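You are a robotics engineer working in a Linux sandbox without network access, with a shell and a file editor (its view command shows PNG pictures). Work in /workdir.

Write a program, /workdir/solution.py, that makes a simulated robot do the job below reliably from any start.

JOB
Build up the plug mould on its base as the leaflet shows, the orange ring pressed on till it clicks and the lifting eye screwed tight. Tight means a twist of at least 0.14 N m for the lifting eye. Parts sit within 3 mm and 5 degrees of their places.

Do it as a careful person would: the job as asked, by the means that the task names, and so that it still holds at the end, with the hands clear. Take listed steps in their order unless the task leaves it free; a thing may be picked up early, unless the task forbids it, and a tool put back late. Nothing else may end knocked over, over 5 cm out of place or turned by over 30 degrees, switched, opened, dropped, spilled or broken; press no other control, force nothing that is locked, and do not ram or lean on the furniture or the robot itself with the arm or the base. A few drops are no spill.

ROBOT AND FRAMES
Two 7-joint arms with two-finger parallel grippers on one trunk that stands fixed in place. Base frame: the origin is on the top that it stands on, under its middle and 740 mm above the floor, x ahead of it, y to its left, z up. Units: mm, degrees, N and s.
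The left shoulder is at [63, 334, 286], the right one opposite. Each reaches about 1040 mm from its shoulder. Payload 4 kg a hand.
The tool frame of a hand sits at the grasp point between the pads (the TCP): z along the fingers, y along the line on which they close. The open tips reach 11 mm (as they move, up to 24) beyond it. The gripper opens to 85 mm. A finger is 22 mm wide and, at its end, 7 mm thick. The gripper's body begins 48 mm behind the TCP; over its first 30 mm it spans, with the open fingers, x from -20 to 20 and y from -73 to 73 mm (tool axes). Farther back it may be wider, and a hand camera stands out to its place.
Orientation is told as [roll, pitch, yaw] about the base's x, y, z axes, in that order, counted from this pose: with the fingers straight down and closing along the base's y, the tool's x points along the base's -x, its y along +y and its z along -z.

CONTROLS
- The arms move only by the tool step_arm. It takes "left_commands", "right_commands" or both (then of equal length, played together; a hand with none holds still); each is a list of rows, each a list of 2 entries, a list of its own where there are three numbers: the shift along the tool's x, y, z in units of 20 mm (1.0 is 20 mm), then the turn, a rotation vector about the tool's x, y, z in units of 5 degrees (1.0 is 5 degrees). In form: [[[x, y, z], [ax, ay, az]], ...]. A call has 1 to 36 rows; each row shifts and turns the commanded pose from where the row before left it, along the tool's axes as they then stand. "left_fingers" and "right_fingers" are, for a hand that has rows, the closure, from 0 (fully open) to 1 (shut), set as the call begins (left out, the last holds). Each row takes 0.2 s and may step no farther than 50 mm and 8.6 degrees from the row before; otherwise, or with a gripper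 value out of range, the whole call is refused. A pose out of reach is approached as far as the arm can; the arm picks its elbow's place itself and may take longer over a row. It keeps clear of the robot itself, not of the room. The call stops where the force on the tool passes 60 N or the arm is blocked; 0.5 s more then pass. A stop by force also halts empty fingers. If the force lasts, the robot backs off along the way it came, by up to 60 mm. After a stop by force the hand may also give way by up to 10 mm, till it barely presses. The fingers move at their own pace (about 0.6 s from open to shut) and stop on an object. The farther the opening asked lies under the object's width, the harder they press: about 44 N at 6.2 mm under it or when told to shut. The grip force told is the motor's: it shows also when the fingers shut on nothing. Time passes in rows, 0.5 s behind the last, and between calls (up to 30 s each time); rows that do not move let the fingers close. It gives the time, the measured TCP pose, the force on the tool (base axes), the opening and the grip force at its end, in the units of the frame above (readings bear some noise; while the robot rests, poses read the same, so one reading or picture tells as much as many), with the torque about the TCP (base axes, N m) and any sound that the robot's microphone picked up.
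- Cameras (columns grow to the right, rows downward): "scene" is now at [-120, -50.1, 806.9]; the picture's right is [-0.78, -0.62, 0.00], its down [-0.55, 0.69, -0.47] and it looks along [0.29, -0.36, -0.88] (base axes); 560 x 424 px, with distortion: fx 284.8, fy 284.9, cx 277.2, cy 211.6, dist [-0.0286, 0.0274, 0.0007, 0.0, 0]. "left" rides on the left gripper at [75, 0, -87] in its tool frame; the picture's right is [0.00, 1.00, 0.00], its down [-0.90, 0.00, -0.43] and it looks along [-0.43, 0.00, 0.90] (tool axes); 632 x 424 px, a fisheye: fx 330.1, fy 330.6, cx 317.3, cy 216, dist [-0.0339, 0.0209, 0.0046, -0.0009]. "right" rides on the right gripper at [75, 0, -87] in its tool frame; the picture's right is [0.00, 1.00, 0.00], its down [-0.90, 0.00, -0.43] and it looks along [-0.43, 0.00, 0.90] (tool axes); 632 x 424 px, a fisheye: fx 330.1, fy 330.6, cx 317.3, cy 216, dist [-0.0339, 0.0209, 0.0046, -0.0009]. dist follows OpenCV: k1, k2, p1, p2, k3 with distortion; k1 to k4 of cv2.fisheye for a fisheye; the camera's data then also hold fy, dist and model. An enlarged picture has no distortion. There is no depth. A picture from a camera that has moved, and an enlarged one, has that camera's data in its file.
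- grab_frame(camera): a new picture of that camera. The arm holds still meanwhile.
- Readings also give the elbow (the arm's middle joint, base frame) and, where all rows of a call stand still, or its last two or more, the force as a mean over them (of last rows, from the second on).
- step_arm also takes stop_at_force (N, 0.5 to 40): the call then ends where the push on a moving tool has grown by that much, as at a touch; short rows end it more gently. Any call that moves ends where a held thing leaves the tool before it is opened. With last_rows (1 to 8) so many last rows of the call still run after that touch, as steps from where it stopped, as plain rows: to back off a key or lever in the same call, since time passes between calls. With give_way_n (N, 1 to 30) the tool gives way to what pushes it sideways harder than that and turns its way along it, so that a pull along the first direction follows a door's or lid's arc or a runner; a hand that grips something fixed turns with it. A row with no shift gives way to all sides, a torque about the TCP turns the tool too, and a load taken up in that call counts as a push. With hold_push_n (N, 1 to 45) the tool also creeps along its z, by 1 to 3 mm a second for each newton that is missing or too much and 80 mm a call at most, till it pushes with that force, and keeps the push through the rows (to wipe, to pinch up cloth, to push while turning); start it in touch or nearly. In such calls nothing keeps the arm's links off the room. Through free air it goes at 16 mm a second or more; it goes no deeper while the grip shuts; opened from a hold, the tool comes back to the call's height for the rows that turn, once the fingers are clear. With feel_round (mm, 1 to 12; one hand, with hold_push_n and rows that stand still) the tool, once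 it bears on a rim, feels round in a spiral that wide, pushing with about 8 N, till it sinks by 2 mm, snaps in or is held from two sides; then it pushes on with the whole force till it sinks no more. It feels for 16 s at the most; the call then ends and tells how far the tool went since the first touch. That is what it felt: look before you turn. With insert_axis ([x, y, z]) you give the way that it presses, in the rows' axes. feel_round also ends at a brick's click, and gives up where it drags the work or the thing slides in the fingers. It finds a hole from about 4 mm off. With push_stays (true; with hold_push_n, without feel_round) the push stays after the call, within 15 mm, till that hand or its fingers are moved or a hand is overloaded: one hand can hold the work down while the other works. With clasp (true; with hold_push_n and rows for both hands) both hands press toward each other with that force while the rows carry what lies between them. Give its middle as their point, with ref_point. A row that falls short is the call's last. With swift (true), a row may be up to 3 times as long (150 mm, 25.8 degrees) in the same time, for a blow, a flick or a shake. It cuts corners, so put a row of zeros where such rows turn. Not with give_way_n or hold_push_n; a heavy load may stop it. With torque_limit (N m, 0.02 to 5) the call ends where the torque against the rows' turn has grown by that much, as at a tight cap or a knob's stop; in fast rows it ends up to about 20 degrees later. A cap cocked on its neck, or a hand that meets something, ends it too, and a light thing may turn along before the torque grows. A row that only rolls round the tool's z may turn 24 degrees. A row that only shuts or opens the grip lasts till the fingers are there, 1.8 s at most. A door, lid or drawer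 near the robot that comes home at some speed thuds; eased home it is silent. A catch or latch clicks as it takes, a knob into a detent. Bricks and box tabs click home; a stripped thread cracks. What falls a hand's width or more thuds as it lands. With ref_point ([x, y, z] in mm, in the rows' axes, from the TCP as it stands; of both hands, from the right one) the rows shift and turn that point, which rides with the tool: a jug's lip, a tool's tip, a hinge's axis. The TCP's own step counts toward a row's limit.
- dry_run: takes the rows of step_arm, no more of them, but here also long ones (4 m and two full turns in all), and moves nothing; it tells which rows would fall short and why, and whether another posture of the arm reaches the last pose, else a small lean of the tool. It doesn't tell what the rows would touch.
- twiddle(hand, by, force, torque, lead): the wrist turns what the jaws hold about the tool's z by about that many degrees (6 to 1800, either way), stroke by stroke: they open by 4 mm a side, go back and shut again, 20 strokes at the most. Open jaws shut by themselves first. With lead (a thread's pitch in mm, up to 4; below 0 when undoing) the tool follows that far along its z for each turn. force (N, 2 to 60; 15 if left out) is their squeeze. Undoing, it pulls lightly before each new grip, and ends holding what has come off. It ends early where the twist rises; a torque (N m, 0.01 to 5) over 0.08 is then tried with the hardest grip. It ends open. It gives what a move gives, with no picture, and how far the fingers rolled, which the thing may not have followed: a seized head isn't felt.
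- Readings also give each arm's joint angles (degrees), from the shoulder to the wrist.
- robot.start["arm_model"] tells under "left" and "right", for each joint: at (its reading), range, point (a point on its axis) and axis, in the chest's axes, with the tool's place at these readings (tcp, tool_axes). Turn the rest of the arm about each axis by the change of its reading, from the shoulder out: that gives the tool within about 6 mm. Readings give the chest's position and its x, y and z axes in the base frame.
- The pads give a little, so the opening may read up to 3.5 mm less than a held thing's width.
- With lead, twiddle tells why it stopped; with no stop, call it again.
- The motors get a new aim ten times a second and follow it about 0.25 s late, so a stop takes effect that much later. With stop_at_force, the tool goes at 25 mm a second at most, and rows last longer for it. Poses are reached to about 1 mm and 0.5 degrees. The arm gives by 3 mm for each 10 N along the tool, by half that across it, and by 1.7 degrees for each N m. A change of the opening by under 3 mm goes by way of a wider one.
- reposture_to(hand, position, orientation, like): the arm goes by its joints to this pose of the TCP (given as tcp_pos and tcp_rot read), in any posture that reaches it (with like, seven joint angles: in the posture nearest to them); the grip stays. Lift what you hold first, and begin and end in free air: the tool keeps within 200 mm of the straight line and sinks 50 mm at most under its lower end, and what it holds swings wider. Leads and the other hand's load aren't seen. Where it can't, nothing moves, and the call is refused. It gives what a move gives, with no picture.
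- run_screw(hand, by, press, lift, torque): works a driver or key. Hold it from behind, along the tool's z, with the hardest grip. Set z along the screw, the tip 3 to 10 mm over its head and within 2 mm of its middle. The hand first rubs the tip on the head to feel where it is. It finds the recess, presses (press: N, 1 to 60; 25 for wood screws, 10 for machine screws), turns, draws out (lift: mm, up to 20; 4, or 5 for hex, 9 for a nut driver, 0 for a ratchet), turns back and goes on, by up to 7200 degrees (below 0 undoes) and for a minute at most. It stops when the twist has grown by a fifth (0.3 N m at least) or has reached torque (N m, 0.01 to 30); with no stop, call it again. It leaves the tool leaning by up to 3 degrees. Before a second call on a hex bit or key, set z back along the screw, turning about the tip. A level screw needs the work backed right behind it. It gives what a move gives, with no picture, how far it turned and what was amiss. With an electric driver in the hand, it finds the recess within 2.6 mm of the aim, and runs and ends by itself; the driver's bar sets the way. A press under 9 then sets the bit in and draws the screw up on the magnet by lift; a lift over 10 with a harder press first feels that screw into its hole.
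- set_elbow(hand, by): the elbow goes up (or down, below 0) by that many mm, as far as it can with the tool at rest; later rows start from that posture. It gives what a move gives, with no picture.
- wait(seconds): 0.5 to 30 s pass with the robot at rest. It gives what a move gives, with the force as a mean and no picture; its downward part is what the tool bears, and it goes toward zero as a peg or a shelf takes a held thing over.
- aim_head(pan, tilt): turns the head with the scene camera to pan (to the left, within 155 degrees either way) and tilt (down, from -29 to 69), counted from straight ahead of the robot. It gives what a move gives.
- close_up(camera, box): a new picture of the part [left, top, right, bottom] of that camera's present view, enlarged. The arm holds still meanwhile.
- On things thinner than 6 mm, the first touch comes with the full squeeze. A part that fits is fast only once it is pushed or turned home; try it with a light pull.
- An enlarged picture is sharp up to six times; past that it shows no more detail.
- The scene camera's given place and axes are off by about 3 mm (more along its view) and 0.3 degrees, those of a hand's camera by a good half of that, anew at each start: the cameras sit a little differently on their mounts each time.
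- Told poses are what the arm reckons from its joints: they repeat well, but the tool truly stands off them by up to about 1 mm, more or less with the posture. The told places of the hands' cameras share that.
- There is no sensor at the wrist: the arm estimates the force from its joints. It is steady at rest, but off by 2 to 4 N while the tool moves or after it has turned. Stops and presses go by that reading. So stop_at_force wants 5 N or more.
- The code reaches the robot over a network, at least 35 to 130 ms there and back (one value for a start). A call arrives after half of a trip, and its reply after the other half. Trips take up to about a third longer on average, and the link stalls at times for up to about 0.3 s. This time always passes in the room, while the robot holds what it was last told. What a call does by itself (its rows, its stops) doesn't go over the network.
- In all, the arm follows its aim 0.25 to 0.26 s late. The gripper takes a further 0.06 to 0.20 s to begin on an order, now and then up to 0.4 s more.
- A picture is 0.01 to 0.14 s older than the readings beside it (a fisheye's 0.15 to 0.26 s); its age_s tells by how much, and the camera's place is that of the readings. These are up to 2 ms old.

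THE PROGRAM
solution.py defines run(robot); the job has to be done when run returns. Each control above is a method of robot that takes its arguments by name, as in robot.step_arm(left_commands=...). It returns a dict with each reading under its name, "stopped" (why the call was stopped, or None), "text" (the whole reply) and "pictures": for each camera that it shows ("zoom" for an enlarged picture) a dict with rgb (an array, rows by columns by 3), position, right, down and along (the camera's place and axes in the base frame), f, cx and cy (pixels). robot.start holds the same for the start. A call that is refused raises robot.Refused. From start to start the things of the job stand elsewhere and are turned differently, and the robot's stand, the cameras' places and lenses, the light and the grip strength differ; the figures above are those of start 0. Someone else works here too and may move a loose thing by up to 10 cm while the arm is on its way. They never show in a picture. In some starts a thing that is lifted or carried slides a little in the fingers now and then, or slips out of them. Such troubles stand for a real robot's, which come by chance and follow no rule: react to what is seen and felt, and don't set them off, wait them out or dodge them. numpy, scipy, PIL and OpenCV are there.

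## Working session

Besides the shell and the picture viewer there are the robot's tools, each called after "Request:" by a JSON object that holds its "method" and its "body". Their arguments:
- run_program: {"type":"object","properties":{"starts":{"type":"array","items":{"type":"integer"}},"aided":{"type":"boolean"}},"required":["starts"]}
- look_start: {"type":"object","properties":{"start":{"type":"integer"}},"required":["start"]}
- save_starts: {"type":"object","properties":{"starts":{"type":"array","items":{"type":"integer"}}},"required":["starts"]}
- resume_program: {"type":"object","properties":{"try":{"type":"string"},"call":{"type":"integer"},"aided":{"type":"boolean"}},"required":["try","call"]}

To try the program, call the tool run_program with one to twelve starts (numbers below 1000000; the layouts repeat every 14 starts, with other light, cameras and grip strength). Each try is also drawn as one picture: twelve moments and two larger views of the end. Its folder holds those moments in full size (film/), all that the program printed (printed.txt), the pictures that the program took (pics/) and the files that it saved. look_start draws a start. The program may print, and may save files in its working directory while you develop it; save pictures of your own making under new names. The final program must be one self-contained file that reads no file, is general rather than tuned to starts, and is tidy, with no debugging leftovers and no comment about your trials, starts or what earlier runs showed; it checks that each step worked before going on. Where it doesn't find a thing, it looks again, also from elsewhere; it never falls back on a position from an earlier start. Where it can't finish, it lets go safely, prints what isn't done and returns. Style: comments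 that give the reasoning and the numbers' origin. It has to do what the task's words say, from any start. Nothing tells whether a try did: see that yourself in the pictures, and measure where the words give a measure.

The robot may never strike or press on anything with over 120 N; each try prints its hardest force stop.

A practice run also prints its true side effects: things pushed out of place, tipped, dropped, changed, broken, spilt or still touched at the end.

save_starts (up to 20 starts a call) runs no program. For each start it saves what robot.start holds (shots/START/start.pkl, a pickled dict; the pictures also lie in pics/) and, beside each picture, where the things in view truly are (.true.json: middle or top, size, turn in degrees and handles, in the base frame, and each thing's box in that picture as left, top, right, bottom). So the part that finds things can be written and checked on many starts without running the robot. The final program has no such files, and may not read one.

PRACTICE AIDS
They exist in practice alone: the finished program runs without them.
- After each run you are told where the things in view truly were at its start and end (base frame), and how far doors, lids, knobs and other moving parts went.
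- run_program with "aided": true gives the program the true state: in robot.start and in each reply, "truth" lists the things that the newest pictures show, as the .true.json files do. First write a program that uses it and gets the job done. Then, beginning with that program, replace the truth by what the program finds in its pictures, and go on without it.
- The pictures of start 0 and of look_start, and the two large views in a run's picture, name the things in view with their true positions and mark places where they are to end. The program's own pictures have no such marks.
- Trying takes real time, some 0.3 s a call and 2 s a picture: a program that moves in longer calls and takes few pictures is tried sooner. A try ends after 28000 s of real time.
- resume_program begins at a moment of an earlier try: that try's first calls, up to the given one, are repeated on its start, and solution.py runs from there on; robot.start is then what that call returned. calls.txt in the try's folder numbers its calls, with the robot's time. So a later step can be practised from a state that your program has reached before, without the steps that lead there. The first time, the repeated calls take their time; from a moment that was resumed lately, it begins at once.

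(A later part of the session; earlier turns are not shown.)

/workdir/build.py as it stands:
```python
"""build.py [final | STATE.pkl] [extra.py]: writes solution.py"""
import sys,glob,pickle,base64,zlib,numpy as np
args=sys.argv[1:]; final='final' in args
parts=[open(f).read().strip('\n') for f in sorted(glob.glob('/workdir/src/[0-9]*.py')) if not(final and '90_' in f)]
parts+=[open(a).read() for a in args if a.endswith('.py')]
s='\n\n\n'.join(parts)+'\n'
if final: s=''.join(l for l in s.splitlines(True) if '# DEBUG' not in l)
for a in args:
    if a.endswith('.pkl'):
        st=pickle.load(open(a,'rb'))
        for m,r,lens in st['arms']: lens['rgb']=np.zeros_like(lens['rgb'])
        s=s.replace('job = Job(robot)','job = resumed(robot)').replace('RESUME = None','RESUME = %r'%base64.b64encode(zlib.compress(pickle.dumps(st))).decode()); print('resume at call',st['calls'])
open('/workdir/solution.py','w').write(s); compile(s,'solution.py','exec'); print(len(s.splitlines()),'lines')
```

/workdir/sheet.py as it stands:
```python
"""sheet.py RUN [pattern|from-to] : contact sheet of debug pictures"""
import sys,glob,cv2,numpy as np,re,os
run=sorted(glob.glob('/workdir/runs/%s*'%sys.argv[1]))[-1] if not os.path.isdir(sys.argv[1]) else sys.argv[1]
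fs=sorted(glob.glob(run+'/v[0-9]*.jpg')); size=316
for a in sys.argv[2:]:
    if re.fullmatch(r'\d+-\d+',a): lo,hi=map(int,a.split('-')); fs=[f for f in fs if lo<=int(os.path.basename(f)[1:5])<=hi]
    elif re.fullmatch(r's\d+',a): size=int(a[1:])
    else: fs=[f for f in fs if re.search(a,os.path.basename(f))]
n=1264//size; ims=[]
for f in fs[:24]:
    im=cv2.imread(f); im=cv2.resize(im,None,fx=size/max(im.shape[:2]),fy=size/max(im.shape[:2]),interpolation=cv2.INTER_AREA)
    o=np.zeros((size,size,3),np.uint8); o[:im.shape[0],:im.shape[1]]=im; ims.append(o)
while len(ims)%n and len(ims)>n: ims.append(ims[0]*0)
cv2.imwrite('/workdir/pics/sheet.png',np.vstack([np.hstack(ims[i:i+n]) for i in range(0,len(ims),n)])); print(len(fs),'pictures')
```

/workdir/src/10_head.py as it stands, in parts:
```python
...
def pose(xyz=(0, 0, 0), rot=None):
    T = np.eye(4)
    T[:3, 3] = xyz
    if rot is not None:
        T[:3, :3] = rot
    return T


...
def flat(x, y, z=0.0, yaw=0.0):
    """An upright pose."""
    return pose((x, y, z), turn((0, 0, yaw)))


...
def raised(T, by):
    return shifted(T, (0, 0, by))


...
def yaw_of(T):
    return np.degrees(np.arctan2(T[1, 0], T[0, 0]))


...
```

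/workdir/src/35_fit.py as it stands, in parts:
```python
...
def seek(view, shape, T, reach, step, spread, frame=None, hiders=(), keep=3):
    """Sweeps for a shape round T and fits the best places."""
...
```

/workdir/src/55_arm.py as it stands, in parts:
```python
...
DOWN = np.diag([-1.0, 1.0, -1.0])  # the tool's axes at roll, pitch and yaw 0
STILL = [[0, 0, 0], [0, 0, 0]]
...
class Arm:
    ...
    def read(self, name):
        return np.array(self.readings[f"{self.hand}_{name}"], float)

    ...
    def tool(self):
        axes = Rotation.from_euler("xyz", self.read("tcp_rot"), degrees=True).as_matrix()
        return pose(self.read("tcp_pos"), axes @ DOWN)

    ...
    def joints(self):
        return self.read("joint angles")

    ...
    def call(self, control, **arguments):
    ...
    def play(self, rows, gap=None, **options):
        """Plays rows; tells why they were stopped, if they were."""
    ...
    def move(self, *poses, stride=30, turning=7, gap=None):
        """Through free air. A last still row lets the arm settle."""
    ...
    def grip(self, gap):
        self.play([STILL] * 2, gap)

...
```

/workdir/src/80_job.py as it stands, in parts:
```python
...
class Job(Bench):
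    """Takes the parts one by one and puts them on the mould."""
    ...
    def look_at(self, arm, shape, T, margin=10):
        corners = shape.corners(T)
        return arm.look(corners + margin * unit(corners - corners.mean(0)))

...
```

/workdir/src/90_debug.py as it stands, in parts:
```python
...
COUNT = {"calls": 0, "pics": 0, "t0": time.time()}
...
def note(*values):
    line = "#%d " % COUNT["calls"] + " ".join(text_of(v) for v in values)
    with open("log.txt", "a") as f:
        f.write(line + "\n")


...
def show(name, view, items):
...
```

```bash
cd /workdir
cat > dev/x_eye3.py <<'E'
def run(robot):
    job = Job(robot); COUNT["calls"] = 332
    arm = job.arms[0]; part = job.parts[0]
    where = flat(273.4, -305, 86, 0)
    def state(tag):
        note(tag, arm.tool[:3, 3], yaw_of(arm.tool), arm.read("contact_force"), arm.gap, arm.joints)
    def look():
        view = job.look_at(arm, part.shape, where, 20)
        T, sc = seek(view, part.shape, where @ flat(0, 0, 0, yaw_of(arm.tool)), (2, 2, 0, 0, 0, 9), (1, 1, 1, 1, 1, 3), (.5, .5, 3, .3, .3, 9))
        note("eye", T, sc); show("eye", view, [(part.shape, T)]); where[2, 3] = T[2, 3]
    for n in range(16):
        yaw = yaw_of(arm.tool)
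        reply = arm.call("twiddle", hand="left", by=180, lead=1.25, torque=0.22)
        if n == 0: note(list(reply))
        state("twiddled %d" % n)
        arm.grip(50)
        look()
        if reply["stopped"] or reply.get("fingers rolled", 180) < 175: break
        arm.play([[[0, 0, 0], [0, 0, -3]]] * 12 + [STILL])
    arm.move(raised(arm.tool, 40))
E
python3 build.py runs/015_start3/state13.pkl dev/x_eye3.py
```

```text
resume at call 315
1712 lines
```

Request:
{"method": "resume_program", "body": {"try": "runs/017_start3", "call": 332}}

```text
start 3: the program ran to its end; ended at 782 s after 48 calls; force stops 0; side effects: none; picture: runs/020_start3/film.png
truly, at the start (base frame, mm): ejector plate middle [421.0, -574.0, 32.0], turned 101.0 degrees; core plate middle [320.0, -594.0, 9.0], turned 97.0 degrees; cavity plate middle [136.0, -568.0, 11.0], turned 124.0 degrees; return spring middle [179.0, -219.0, 29.0], turned 115.0 degrees; spacer block middle [369.0, -255.0, 17.0], turned 100.0 degrees; core insert middle [300.0, -172.0, 11.0], turned 90.0 degrees; guide pillar middle [233.0, -194.0, 21.0], turned 115.0 degrees; return spring middle [154.0, -165.0, 29.0], turned 115.0 degrees; spacer block middle [373.0, -196.0, 17.0], turned 76.0 degrees; core insert middle [323.0, -106.0, 11.0], turned 86.0 degrees; guide pillar middle [208.0, -140.0, 21.0], turned 115.0 degrees; sprue bush middle [183.0, -85.0, 21.0], turned 115.0 degrees; locating ring middle [429.0, -115.0, 6.0], turned -66.0 degrees; lifting eye middle [129.0, -110.0, 33.0], turned 115.0 degrees; filter bowl middle [252.0, -790.0, 88.0], turned 90.0 degrees; baffle nut middle [252.0, -790.0, 87.0], turned 90.0 degrees
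truly, at the end (base frame, mm): ejector plate middle [272.0, -352.0, 48.0], turned 90.0 degrees; core plate middle [272.0, -352.0, 59.0], turned 90.0 degrees; cavity plate middle [272.0, -351.0, 79.0], turned 90.0 degrees; spacer block middle [272.0, -286.0, 33.0], turned 90.0 degrees; spacer block middle [272.0, -418.0, 33.0], turned 90.0 degrees; guide pillar middle [258.0, -286.0, 72.0], turned 80.0 degrees; sprue bush middle [273.0, -351.0, 85.0], turned 12.0 degrees; locating ring middle [272.0, -351.0, 97.0], turned 22.0 degrees; lifting eye middle [272.0, -305.0, 105.0], turned -104.0 degrees; filter bowl middle [252.0, -790.0, 88.0], turned 90.0 degrees; pin holder middle [181.0, -152.0, 14.0], turned 115.0 degrees; baffle nut middle [252.0, -790.0, 87.0], turned 90.0 degrees; new element middle [252.0, -790.0, 61.0], turned -90.0 degrees; clogged element middle [322.0, -950.0, 21.0], turned -90.0 degrees; spares tray middle [322.0, -950.0, 6.0], turned 90.0 degrees; scrap tray middle [177.0, -950.0, 15.0], turned 90.0 degrees
```

```bash
cd /workdir && cat runs/020_start3/log.txt | cut -c1-330
```

```text
#333   ! twiddle left fingers rolled: 180.0 | strokes: 2
#333 [stopped text t left_tcp_pos left_tcp_rot left_contact_force left_mean force left_torque left_finger_gap left_grasp_force left_joint angles left_elbow right_tcp_pos right_tcp_rot right_contact_force right_mean force right_torque right_finger_gap right_grasp_force right_joint angles right_elbow chest position chest axes head
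#333 twiddled 0 [274.40 -303.40 135.00] -120.10 [3.20 -1.20 1.70] 14.00 [66.30 60.10 -13.60 40.60 10.10 80.50 45.30]
#335 eye <272.9 -304.2 85.8 yaw -120.0 tilt 0.2> 0.90
#337   ! twiddle left fingers rolled: 180.0 | strokes: 2
#337 twiddled 1 [272.90 -306.80 135.00] -120.40 [3.00 -0.60 1.30] 14.00 [69.00 60.60 -5.30 38.60 2.80 81.80 48.30]
#339 eye <272.5 -304.8 84.8 yaw -120.6 tilt 0.2> 0.92
#341   ! twiddle left fingers rolled: 180.0 | strokes: 2
#341 twiddled 2 [275.40 -305.10 134.90] -120.40 [2.20 -1.40 1.40] 14.00 [69.60 60.80 -1.70 38.00 -0.80 82.50 50.10]
#343 eye <273.2 -305.4 84.5 yaw -120.7 tilt 0.3> 0.91
#345   ! twiddle left fingers rolled: 180.0 | strokes: 2
#345 twiddled 3 [274.10 -307.10 134.40] -120.20 [1.20 -0.20 1.30] 14.00 [68.90 62.20 -4.30 35.20 1.10 84.80 49.10]
#347 eye <273.2 -305.2 83.4 yaw -121.1 tilt 0.4> 0.89
#349   ! twiddle left fingers rolled: 180.0 | strokes: 2
#349 twiddled 4 [276.30 -305.90 135.70] -120.10 [2.70 0.40 1.30] 14.00 [68.10 63.00 -5.20 33.40 0.90 86.50 49.50]
#351 eye <273.3 -305.8 82.9 yaw -120.8 tilt 0.3> 0.86
#353   ! twiddle left fingers rolled: 180.0 | strokes: 2
#353 twiddled 5 [275.40 -308.60 137.00] -120.10 [1.00 0.60 -0.60] 14.00 [68.40 65.00 -4.50 28.60 -0.20 90.30 49.70]
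#355 eye <273.5 -305.8 82.2 yaw -121.4 tilt 0.3> 0.86
#357   ! twiddle left fingers rolled: 180.0 | strokes: 2
#357 twiddled 6 [278.80 -307.20 138.90] -120.10 [0.00 0.50 2.10] 14.40 [67.50 66.70 -5.30 24.80 -0.60 93.50 50.40]
#359 eye <273.3 -306.1 81.7 yaw -120.0 tilt 0.3> 0.85
#361   ! twiddle left fingers rolled: 180.0 | strokes: 2
#361 twiddled 7 [277.30 -310.20 139.90] -120.10 [-0.30 -0.10 -1.30] 14.40 [67.70 68.70 -6.40 20.30 0.50 96.60 49.90]
#363 eye <273.6 -305.9 80.9 yaw -121.1 tilt 0.3> 0.83
#365   ! twiddle left fingers rolled: 180.0 | strokes: 2
#365 twiddled 8 [279.20 -307.80 141.60] -120.20 [-0.90 1.60 -0.20] 14.40 [66.80 67.80 -9.70 22.10 3.20 95.60 49.60]
#367 eye <273.6 -306.0 80.1 yaw -119.5 tilt 0.3> 0.84
#369   ! twiddle left fingers rolled: 180.0 | strokes: 2
#369 twiddled 9 [275.90 -309.00 143.10] -120.20 [2.70 0.50 1.90] 14.00 [67.80 68.20 -6.70 20.90 0.90 96.60 49.70]
#371 eye <273.4 -305.1 79.9 yaw -121.1 tilt 0.2> 0.82
#373   ! twiddle left fingers rolled: 180.0 | strokes: 2
#373 twiddled 10 [276.00 -306.30 142.60] -120.10 [2.70 1.00 -1.20] 14.40 [67.20 67.60 -8.70 22.30 2.50 95.90 49.40]
#375 eye <272.5 -306.0 78.8 yaw -120.0 tilt 0.3> 0.83
#377   ! twiddle left fingers rolled: 143.0 | strokes: 2 | stopped: the grip shut on nothing
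#377 twiddled 11 [277.00 -307.80 152.60] -54.10 [1.60 0.20 1.20] 0.00 [69.10 68.40 2.90 18.10 -8.00 99.50 -14.90]
#379 eye <272.5 -305.4 80.6 yaw -62.5 tilt 0.2> 0.25
```

```bash
cd /workdir && grep -v close_up runs/020_start3/moves.txt | awk 'NR<=9 || NR>=28' | cut -c1-150; python3 sheet.py runs/020_start3 '0371|0375|0379|0335'
```

```text
#333 65s t=598.3 twiddle left [[274.40 -303.40 135.00] [1.50 1.10 59.90] [3.20 -1.20 1.70] [66.30 60.10 -13.60 40.60 10.10 80.50 45.30] 14.00]
#334 67s t=599.9 step_arm left [[274.40 -303.40 135.00] [1.50 1.10 59.90] [3.00 -1.20 1.50] [66.30 60.10 -13.60 40.60 10.10 80.50 45.30] 50.00]
#336 73s t=604.0 step_arm left [[274.50 -303.40 135.20] [-1.40 -1.10 -120.00] [0.90 -0.10 -0.60] [84.40 63.20 47.80 42.60 -43.10 86.60 -114.00] 50.00]
#337 129s t=613.7 twiddle left [[272.90 -306.80 135.00] [1.80 0.80 59.60] [3.00 -0.60 1.30] [69.00 60.60 -5.30 38.60 2.80 81.80 48.30] 14.00]
#338 131s t=615.0 step_arm left [[272.90 -306.80 135.00] [1.80 0.80 59.60] [2.70 -0.60 1.30] [69.00 60.60 -5.30 38.60 2.80 81.80 48.30] 50.00]
#340 137s t=619.3 step_arm left [[273.00 -306.80 135.30] [-1.80 -1.00 -120.30] [1.30 0.40 2.00] [84.90 64.90 53.00 40.50 -48.10 89.40 -113.30] 50.00]
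#341 191s t=628.5 twiddle left [[275.40 -305.10 134.90] [2.50 1.00 59.60] [2.20 -1.40 1.40] [69.60 60.80 -1.70 38.00 -0.80 82.50 50.10] 14.00]
#342 192s t=629.9 step_arm left [[275.40 -305.10 134.90] [2.50 1.00 59.60] [1.70 -1.50 1.20] [69.60 60.80 -1.70 38.00 -0.80 82.50 50.10] 50.00]
#344 198s t=633.9 step_arm left [[274.90 -305.50 134.80] [-2.30 -0.90 -120.20] [1.60 -1.40 0.00] [83.50 64.50 49.10 39.50 -44.80 89.20 -114.40] 50.00]
#369 673s t=734.2 twiddle left [[275.90 -309.00 143.10] [7.70 0.60 59.80] [2.70 0.50 1.90] [67.80 68.20 -6.70 20.90 0.90 96.60 49.70] 14.00]
#370 675s t=735.6 step_arm left [[276.00 -309.00 143.10] [7.70 0.60 59.80] [2.50 0.50 1.90] [67.80 68.20 -6.70 20.90 0.90 96.60 49.70] 50.00]
#372 682s t=739.9 step_arm left [[275.80 -308.90 142.70] [-8.00 -0.80 -120.10] [0.70 -1.90 1.80] [71.70 68.00 18.90 21.30 -22.70 97.90 -125.20] 50.00]
#373 743s t=749.5 twiddle left [[276.00 -306.30 142.60] [7.90 0.60 59.90] [2.70 1.00 -1.20] [67.20 67.60 -8.70 22.30 2.50 95.90 49.40] 14.40]
#374 744s t=750.9 step_arm left [[276.00 -306.30 142.60] [7.90 0.60 59.90] [2.50 1.30 -1.00] [67.20 67.60 -8.70 22.30 2.50 95.90 49.40] 50.40]
#376 750s t=755.1 step_arm left [[275.60 -306.50 143.30] [-7.80 -0.70 -120.00] [-0.90 -0.70 0.70] [71.90 66.90 17.90 23.70 -21.50 96.50 -125.10] 50.40
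#377 880s t=779.2 twiddle left [[277.00 -307.80 152.60] [3.60 -7.10 125.90] [1.60 0.20 1.20] [69.10 68.40 2.90 18.10 -8.00 99.50 -14.90] 0.00]
#378 885s t=780.6 step_arm left [[277.00 -307.70 152.40] [3.60 -7.20 125.90] [1.90 0.30 0.30] [69.10 68.40 2.90 18.10 -8.00 99.50 -14.90] 49.60]
#380 889s t=782.2 step_arm left [[276.80 -306.80 192.00] [3.70 -7.00 125.90] [1.50 1.00 0.80] [68.70 72.10 3.10 2.40 -8.70 111.20 -16.50] 49.60]
4 pictures
```

View /workdir/pics/sheet.png

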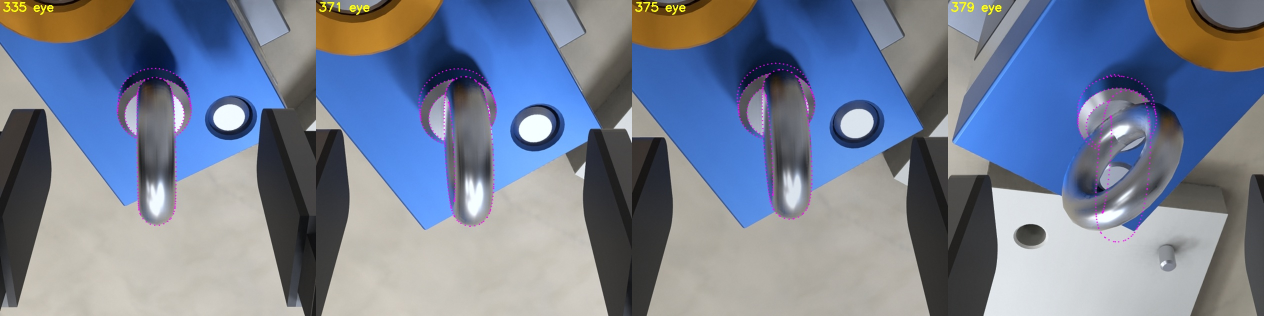

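```bash
cd /workdir && cat > dev/x_eye3.py <<'E'
def run(robot):
    job = Job(robot); COUNT["calls"] = 372
    arm = job.arms[0]; part = job.parts[0]
    grasp = pose((0, 0, 48), DOWN)
    where = [flat(273.2, -305.6, 79.9, -120)]
    def state(tag):
        note(tag, arm.tool[:3, 3], arm.read("tcp_rot"), arm.read("contact_force"), arm.gap, arm.joints)
    def look():
        view = job.look_at(arm, part.shape, where[0], 20)
        T, sc = max((seek(view, part.shape, flat(*where[0][:3, 3], yaw_of(arm.tool) + a), (2, 2, 0, 0, 0, 15), (1, 1, 1, 1, 1, 3), (.5, .5, 3, .3, .3, 15)) for a in (0, 30, -30, 60)), key=lambda f: f[1])
        note("eye", T, sc); show("eye", view, [(part.shape, T)]); where[0][2, 3] = T[2, 3]
        return T
    arm.move(where[0] @ grasp)
    for n in range(3):
        state("aimed")
        reply = arm.call("twiddle", hand="left", by=180, lead=1.25, torque=0.22)
        if n == 0: note(list(reply)[22:])
        state("twiddled %d" % n)
        arm.grip(50)
        T = look()
        if reply["stopped"] or reply.get("fingers rolled", 180) < 175: break
        arm.move(*[where[0] @ flat(0, 0, 0, a) @ grasp for a in (-120, -60, 0)], turning=8)
    arm.move(raised(arm.tool, 40))
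E
python3 build.py runs/015_start3/state13.pkl dev/x_eye3.py
```

```text
resume at call 315
1715 lines
```

Request:
{"method": "resume_program", "body": {"try": "runs/020_start3", "call": 372}}

```text
start 3: the program ran to its end; ended at 803 s after 13 calls; force stops 0; side effects: none; picture: runs/021_start3/film.png
truly, at the start (base frame, mm): ejector plate middle [421.0, -574.0, 32.0], turned 101.0 degrees; core plate middle [320.0, -594.0, 9.0], turned 97.0 degrees; cavity plate middle [136.0, -568.0, 11.0], turned 124.0 degrees; return spring middle [179.0, -219.0, 29.0], turned 115.0 degrees; spacer block middle [369.0, -255.0, 17.0], turned 100.0 degrees; core insert middle [300.0, -172.0, 11.0], turned 90.0 degrees; guide pillar middle [233.0, -194.0, 21.0], turned 115.0 degrees; return spring middle [154.0, -165.0, 29.0], turned 115.0 degrees; spacer block middle [373.0, -196.0, 17.0], turned 76.0 degrees; core insert middle [323.0, -106.0, 11.0], turned 86.0 degrees; guide pillar middle [208.0, -140.0, 21.0], turned 115.0 degrees; sprue bush middle [183.0, -85.0, 21.0], turned 115.0 degrees; locating ring middle [429.0, -115.0, 6.0], turned -66.0 degrees; lifting eye middle [129.0, -110.0, 33.0], turned 115.0 degrees; filter bowl middle [252.0, -790.0, 88.0], turned 90.0 degrees; baffle nut middle [252.0, -790.0, 87.0], turned 90.0 degrees
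truly, at the end (base frame, mm): ejector plate middle [272.0, -352.0, 48.0], turned 90.0 degrees; core plate middle [272.0, -352.0, 59.0], turned 90.0 degrees; cavity plate middle [272.0, -353.0, 79.0], turned 89.0 degrees; spacer block middle [272.0, -286.0, 33.0], turned 90.0 degrees; spacer block middle [272.0, -418.0, 33.0], turned 90.0 degrees; guide pillar middle [259.0, -286.0, 72.0], turned 77.0 degrees; sprue bush middle [272.0, -353.0, 85.0], turned 10.0 degrees; locating ring middle [272.0, -353.0, 97.0], turned 21.0 degrees; lifting eye middle [273.0, -307.0, 105.0], turned -121.0 degrees; pin holder middle [181.0, -152.0, 14.0], turned 115.0 degrees; filter bowl middle [252.0, -790.0, 88.0], turned 90.0 degrees; baffle nut middle [252.0, -790.0, 87.0], turned 90.0 degrees; new element middle [252.0, -790.0, 61.0], turned -90.0 degrees; clogged element middle [322.0, -950.0, 21.0], turned -90.0 degrees; leaflet middle [-111.0, -443.0, 133.0], turned 92.0 degrees; spares tray middle [322.0, -950.0, 6.0], turned 90.0 degrees
```

```bash
cd /workdir && cat runs/021_start3/log.txt | cut -c1-330; cut -c1-40 runs/021_start3/moves.txt
```

```text
#373 aimed [273.30 -305.30 127.90] [0.30 -0.10 -120.20] [-0.40 -1.60 -0.60] 50.00 [78.30 59.70 21.70 43.20 -18.80 79.30 -123.20]
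#374   ! twiddle left fingers rolled: 180.0 | strokes: 2
#374 [chest axes head pan, tilt fingers rolled strokes pictures]
#374 twiddled 0 [273.20 -305.50 127.70] [-0.10 0.00 60.00] [1.40 1.40 -0.20] 14.40 [66.70 60.40 -15.30 41.70 13.60 79.00 43.00]
#376 eye <273.5 -305.0 79.5 yaw -119.9 tilt 0.2> 0.89
#377 aimed [272.80 -306.30 127.20] [0.20 -0.10 -120.10] [0.90 -1.80 -1.00] 50.40 [76.80 59.50 17.10 42.80 -14.90 79.00 -125.10]
#378   ! twiddle left fingers rolled: 180.0 | strokes: 3
#378 twiddled 1 [272.70 -304.10 126.70] [0.00 -0.10 86.80] [1.40 0.70 0.30] 34.40 [67.70 59.90 -11.50 42.30 10.20 78.50 17.50]
#380 eye <272.6 -306.0 78.8 yaw -93.0 tilt 0.3> 0.90
#381 aimed [272.70 -306.00 127.30] [0.10 -0.40 -120.20] [1.70 0.60 0.60] 50.40 [76.50 59.30 16.20 43.20 -14.40 78.50 -124.90]
#382   ! twiddle left fingers rolled: 2.0 | strokes: 2 | stopped: the twist at the wrist rose to the torque asked for
#382 twiddled 2 [273.40 -305.70 127.10] [0.00 -0.50 -121.00] [1.10 0.40 0.80] 14.40 [76.30 59.30 15.90 43.20 -14.30 78.50 -124.10]
#384 eye <272.8 -306.8 79.7 yaw 59.5 tilt 0.1> 0.90
#373 674s t=741.1 step_arm left [[273.30
#374 749s t=750.4 twiddle left [[273.20 
#375 750s t=751.8 step_arm left [[273.20
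#376 752s t=751.8 close_up left [[273.20
#377 759s t=758.2 step_arm left [[272.80
#378 906s t=781.7 twiddle left [[272.70 
#379 908s t=782.9 step_arm left [[272.70
#380 909s t=782.9 close_up left [[272.70
#381 916s t=788.7 step_arm left [[272.70
#382 989s t=799.8 twiddle left [[273.40 
#383 991s t=801.2 step_arm left [[273.40
#384 992s t=801.2 close_up left [[273.40
#385 995s t=803.2 step_arm left [[273.90
```

```bash
cd /workdir && cat > dev/x_eye4.py <<'E'
def run(robot):
    job = Job(robot); COUNT["calls"] = 377
    arm = job.arms[0]
    note([t for t in robot.start.get("truth", []) if "eye" in str(t)])
    arm.grip(0)
    y0 = yaw_of(arm.tool); cmd = 0
    for step in [60, 45] + [8] * 22:
        n = int(np.ceil(step / 15)); cmd += step
        reply = arm.call("step_arm", left_commands=[[[0, 0, 0], [0, 0, step / n / 5]]] * n + [STILL])
        note(cmd, "turned %.1f" % ((y0 - yaw_of(arm.tool)) % 360), arm.read("torque"), arm.read("contact_force"), arm.gap, arm.read("grasp_force"), arm.joints[6])
        if reply.get("heard") or reply["stopped"] or abs(arm.read("torque")[2]) > 3: break
    arm.grip(60)
    note("open", arm.read("torque"))
    r = arm.call("grab_frame", camera="left")
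    note([t for t in r.get("truth", []) if "eye" in str(t)])
E
python3 build.py runs/015_start3/state13.pkl dev/x_eye4.py
```

```text
resume at call 315
1707 lines
```

Request:
{"method": "resume_program", "body": {"try": "runs/021_start3", "call": 377, "aided": true}}

```text
start 3: the program crashed; ended at 761 s after 2 calls; force stops 0; side effects: mould eye is still touched; picture: runs/022_start3/film.png
truly, at the start (base frame, mm): ejector plate middle [421.0, -574.0, 32.0], turned 101.0 degrees; core plate middle [320.0, -594.0, 9.0], turned 97.0 degrees; cavity plate middle [136.0, -568.0, 11.0], turned 124.0 degrees; return spring middle [179.0, -219.0, 29.0], turned 115.0 degrees; spacer block middle [369.0, -255.0, 17.0], turned 100.0 degrees; core insert middle [300.0, -172.0, 11.0], turned 90.0 degrees; guide pillar middle [233.0, -194.0, 21.0], turned 115.0 degrees; return spring middle [154.0, -165.0, 29.0], turned 115.0 degrees; spacer block middle [373.0, -196.0, 17.0], turned 76.0 degrees; core insert middle [323.0, -106.0, 11.0], turned 86.0 degrees; guide pillar middle [208.0, -140.0, 21.0], turned 115.0 degrees; sprue bush middle [183.0, -85.0, 21.0], turned 115.0 degrees; locating ring middle [429.0, -115.0, 6.0], turned -66.0 degrees; lifting eye middle [129.0, -110.0, 33.0], turned 115.0 degrees; filter bowl middle [252.0, -790.0, 88.0], turned 90.0 degrees; baffle nut middle [252.0, -790.0, 87.0], turned 90.0 degrees
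truly, at the end (base frame, mm): ejector plate middle [272.0, -352.0, 48.0], turned 90.0 degrees; core plate middle [272.0, -352.0, 59.0], turned 90.0 degrees; cavity plate middle [273.0, -352.0, 79.0], turned 89.0 degrees; spacer block middle [272.0, -286.0, 33.0], turned 90.0 degrees; guide pillar middle [257.0, -418.0, 72.0], turned 56.0 degrees; spacer block middle [272.0, -418.0, 33.0], turned 90.0 degrees; guide pillar middle [259.0, -286.0, 72.0], turned 79.0 degrees; sprue bush middle [273.0, -352.0, 85.0], turned 11.0 degrees; locating ring middle [272.0, -352.0, 97.0], turned 22.0 degrees; lifting eye middle [273.0, -306.0, 105.0], turned 0.0 degrees; pin holder middle [181.0, -152.0, 14.0], turned 115.0 degrees; filter bowl middle [252.0, -790.0, 88.0], turned 90.0 degrees; baffle nut middle [252.0, -790.0, 87.0], turned 90.0 degrees; clogged element middle [322.0, -950.0, 21.0], turned -90.0 degrees; leaflet middle [-111.0, -443.0, 133.0], turned 92.0 degrees; spares tray middle [322.0, -950.0, 6.0], turned 90.0 degrees
Traceback (most recent call last):
  File "solution.py", line 1701, in run
    note(cmd, "turned %.1f" % ((y0 - yaw_of(arm.tool)) % 360), arm.read("torque"), arm.read("contact_force"), arm.gap, arm.read("grasp_force"), arm.joints[6])
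    ~~~~^^^^^^^^^^^^^^^^^^^^^^^^^^^^^^^^^^^^^^^^^^^^^^^^^^^^^^^^^^^^^^^^^^^^^^^^^^^^^^^^^^^^^^^^^^^^^^^^^^^^^^^^^^^^^^^^^^^^^^^^^^^^^^^^^^^^^^^^^^^^^^^^^^^^^^
  File "solution.py", line 1610, in note
    line = "#%d " % COUNT["calls"] + " ".join(text_of(v) for v in values)
                                     ~~~~~~~~^^^^^^^^^^^^^^^^^^^^^^^^^^^^
  File "solution.py", line 1610, in <genexpr>
    line = "#%d " % COUNT["calls"] + " ".join(text_of(v) for v in values)
                                              ~~~~~~~^^^
  File "solution.py", line 1603, in text_of
    return "[" + " ".join(text_of(x) for x in v) + "]"
                                              ^
TypeError: iteration over a 0-d array
```

```bash
cd /workdir && cat runs/022_start3/log.txt | cut -c1-400
```

```text
#377 [{'name': 'lifting eye', 'centre': [273.0, -306.0, 105.0], 'size': [35.0, 19.0, 51.0], 'yaw': 60.0, 'tilt': 0, 'foot_top_z': [80.0, 131.0]}]
```

```bash
cd /workdir && sed -i 's/arm.read("grasp_force")/float(arm.read("grasp_force"))/' dev/x_eye4.py && python3 build.py runs/015_start3/state13.pkl dev/x_eye4.py
```

```text
resume at call 315
1707 lines
```

Request:
{"method": "resume_program", "body": {"try": "runs/021_start3", "call": 377}}

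```text
start 3: the program ran to its end; ended at 785 s after 24 calls; force stops 0; side effects: none; picture: runs/023_start3/film.png
truly, at the start (base frame, mm): ejector plate middle [421.0, -574.0, 32.0], turned 101.0 degrees; core plate middle [320.0, -594.0, 9.0], turned 97.0 degrees; cavity plate middle [136.0, -568.0, 11.0], turned 124.0 degrees; return spring middle [179.0, -219.0, 29.0], turned 115.0 degrees; spacer block middle [369.0, -255.0, 17.0], turned 100.0 degrees; core insert middle [300.0, -172.0, 11.0], turned 90.0 degrees; guide pillar middle [233.0, -194.0, 21.0], turned 115.0 degrees; return spring middle [154.0, -165.0, 29.0], turned 115.0 degrees; spacer block middle [373.0, -196.0, 17.0], turned 76.0 degrees; core insert middle [323.0, -106.0, 11.0], turned 86.0 degrees; guide pillar middle [208.0, -140.0, 21.0], turned 115.0 degrees; sprue bush middle [183.0, -85.0, 21.0], turned 115.0 degrees; locating ring middle [429.0, -115.0, 6.0], turned -66.0 degrees; lifting eye middle [129.0, -110.0, 33.0], turned 115.0 degrees; filter bowl middle [252.0, -790.0, 88.0], turned 90.0 degrees; baffle nut middle [252.0, -790.0, 87.0], turned 90.0 degrees
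truly, at the end (base frame, mm): ejector plate middle [272.0, -352.0, 48.0], turned 90.0 degrees; core plate middle [272.0, -352.0, 59.0], turned 90.0 degrees; cavity plate middle [271.0, -351.0, 79.0], turned 90.0 degrees; spacer block middle [272.0, -286.0, 33.0], turned 90.0 degrees; guide pillar middle [258.0, -418.0, 72.0], turned 57.0 degrees; spacer block middle [272.0, -418.0, 33.0], turned 90.0 degrees; guide pillar middle [257.0, -286.0, 72.0], turned 79.0 degrees; sprue bush middle [271.0, -351.0, 85.0], turned 12.0 degrees; locating ring middle [271.0, -351.0, 97.0], turned 23.0 degrees; lifting eye middle [271.0, -305.0, 105.0], turned -119.0 degrees; pin holder middle [181.0, -152.0, 14.0], turned 115.0 degrees; filter bowl middle [252.0, -790.0, 88.0], turned 90.0 degrees; baffle nut middle [252.0, -790.0, 87.0], turned 90.0 degrees; new element middle [252.0, -790.0, 61.0], turned -90.0 degrees; clogged element middle [322.0, -950.0, 21.0], turned -90.0 degrees; leaflet middle [-111.0, -443.0, 133.0], turned 92.0 degrees
```

```bash
cd /workdir && cat runs/023_start3/log.txt | cut -c1-200
```

```text
#377 []
#379 60 turned 60.1 [0.24 0.13 -0.06] [0.30 -1.00 0.60] 8.00 38.80 -80.60
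#380 105 turned 104.9 [-0.07 -0.11 0.03] [-1.40 0.00 0.20] 8.00 38.60 -45.20
#381 113 turned 112.8 [0.13 -0.16 -0.01] [-0.70 -1.10 0.40] 8.00 38.20 -37.40
#382 121 turned 120.8 [0.24 0.05 0.06] [0.10 -1.30 1.00] 8.00 39.00 -29.60
#383 129 turned 128.7 [0.10 0.08 0.04] [0.80 -0.90 1.30] 8.00 38.80 -21.90
#384 137 turned 137.1 [0.02 -0.05 0.09] [0.90 -0.20 0.40] 8.00 38.50 -13.60
#385 145 turned 145.1 [-0.05 0.12 0.14] [0.80 1.00 -0.40] 8.00 39.00 -6.20
#386 153 turned 152.9 [-0.04 0.11 0.22] [1.50 -0.10 2.90] 8.00 39.30 1.50
#387 161 turned 160.7 [-0.05 0.11 0.16] [2.20 0.40 0.10] 8.00 38.60 9.20
#388 169 turned 168.8 [-0.24 0.27 0.26] [2.10 1.10 0.50] 8.00 38.40 17.10
#389 177 turned 176.4 [-0.21 0.30 0.28] [2.50 0.00 -0.20] 8.00 38.90 24.70
#390 185 turned 183.6 [-0.05 0.32 0.84] [1.90 -0.20 0.40] 8.80 39.40 31.90
#391 193 turned 191.1 [-0.19 0.15 1.16] [3.20 -0.70 0.30] 11.60 38.60 38.70
#392 201 turned 198.8 [-0.12 0.03 1.22] [3.20 -1.80 -0.30] 14.80 39.30 46.20
#393 209 turned 207.1 [-0.01 0.18 1.28] [5.20 -0.10 -1.20] 18.00 38.60 54.60
#394 217 turned 215.2 [-0.45 0.31 1.09] [6.90 4.60 0.60] 20.80 39.00 63.20
#395 225 turned 223.4 [-0.46 0.25 1.08] [8.80 3.30 0.70] 22.80 39.30 70.70
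#396 233 turned 231.5 [-0.72 0.09 1.03] [8.50 4.90 0.20] 24.40 38.60 78.60
#397 241 turned 240.3 [-0.23 0.39 0.43] [11.30 16.90 6.10] 12.40 38.80 87.70
#398 249 turned 248.6 [-0.38 0.77 0.28] [14.00 16.60 6.20] 10.40 39.50 96.50
#399   ! step_arm left stopped in row 2 (left hand): the held thing left the tool; the commanded pose is now the measured one
#399 257 turned 257.0 [-0.58 0.61 0.36] [8.80 1.60 -1.70] 0.00 31.60 104.40
#400 open [-0.44 0.53 0.37]
#401 []
```

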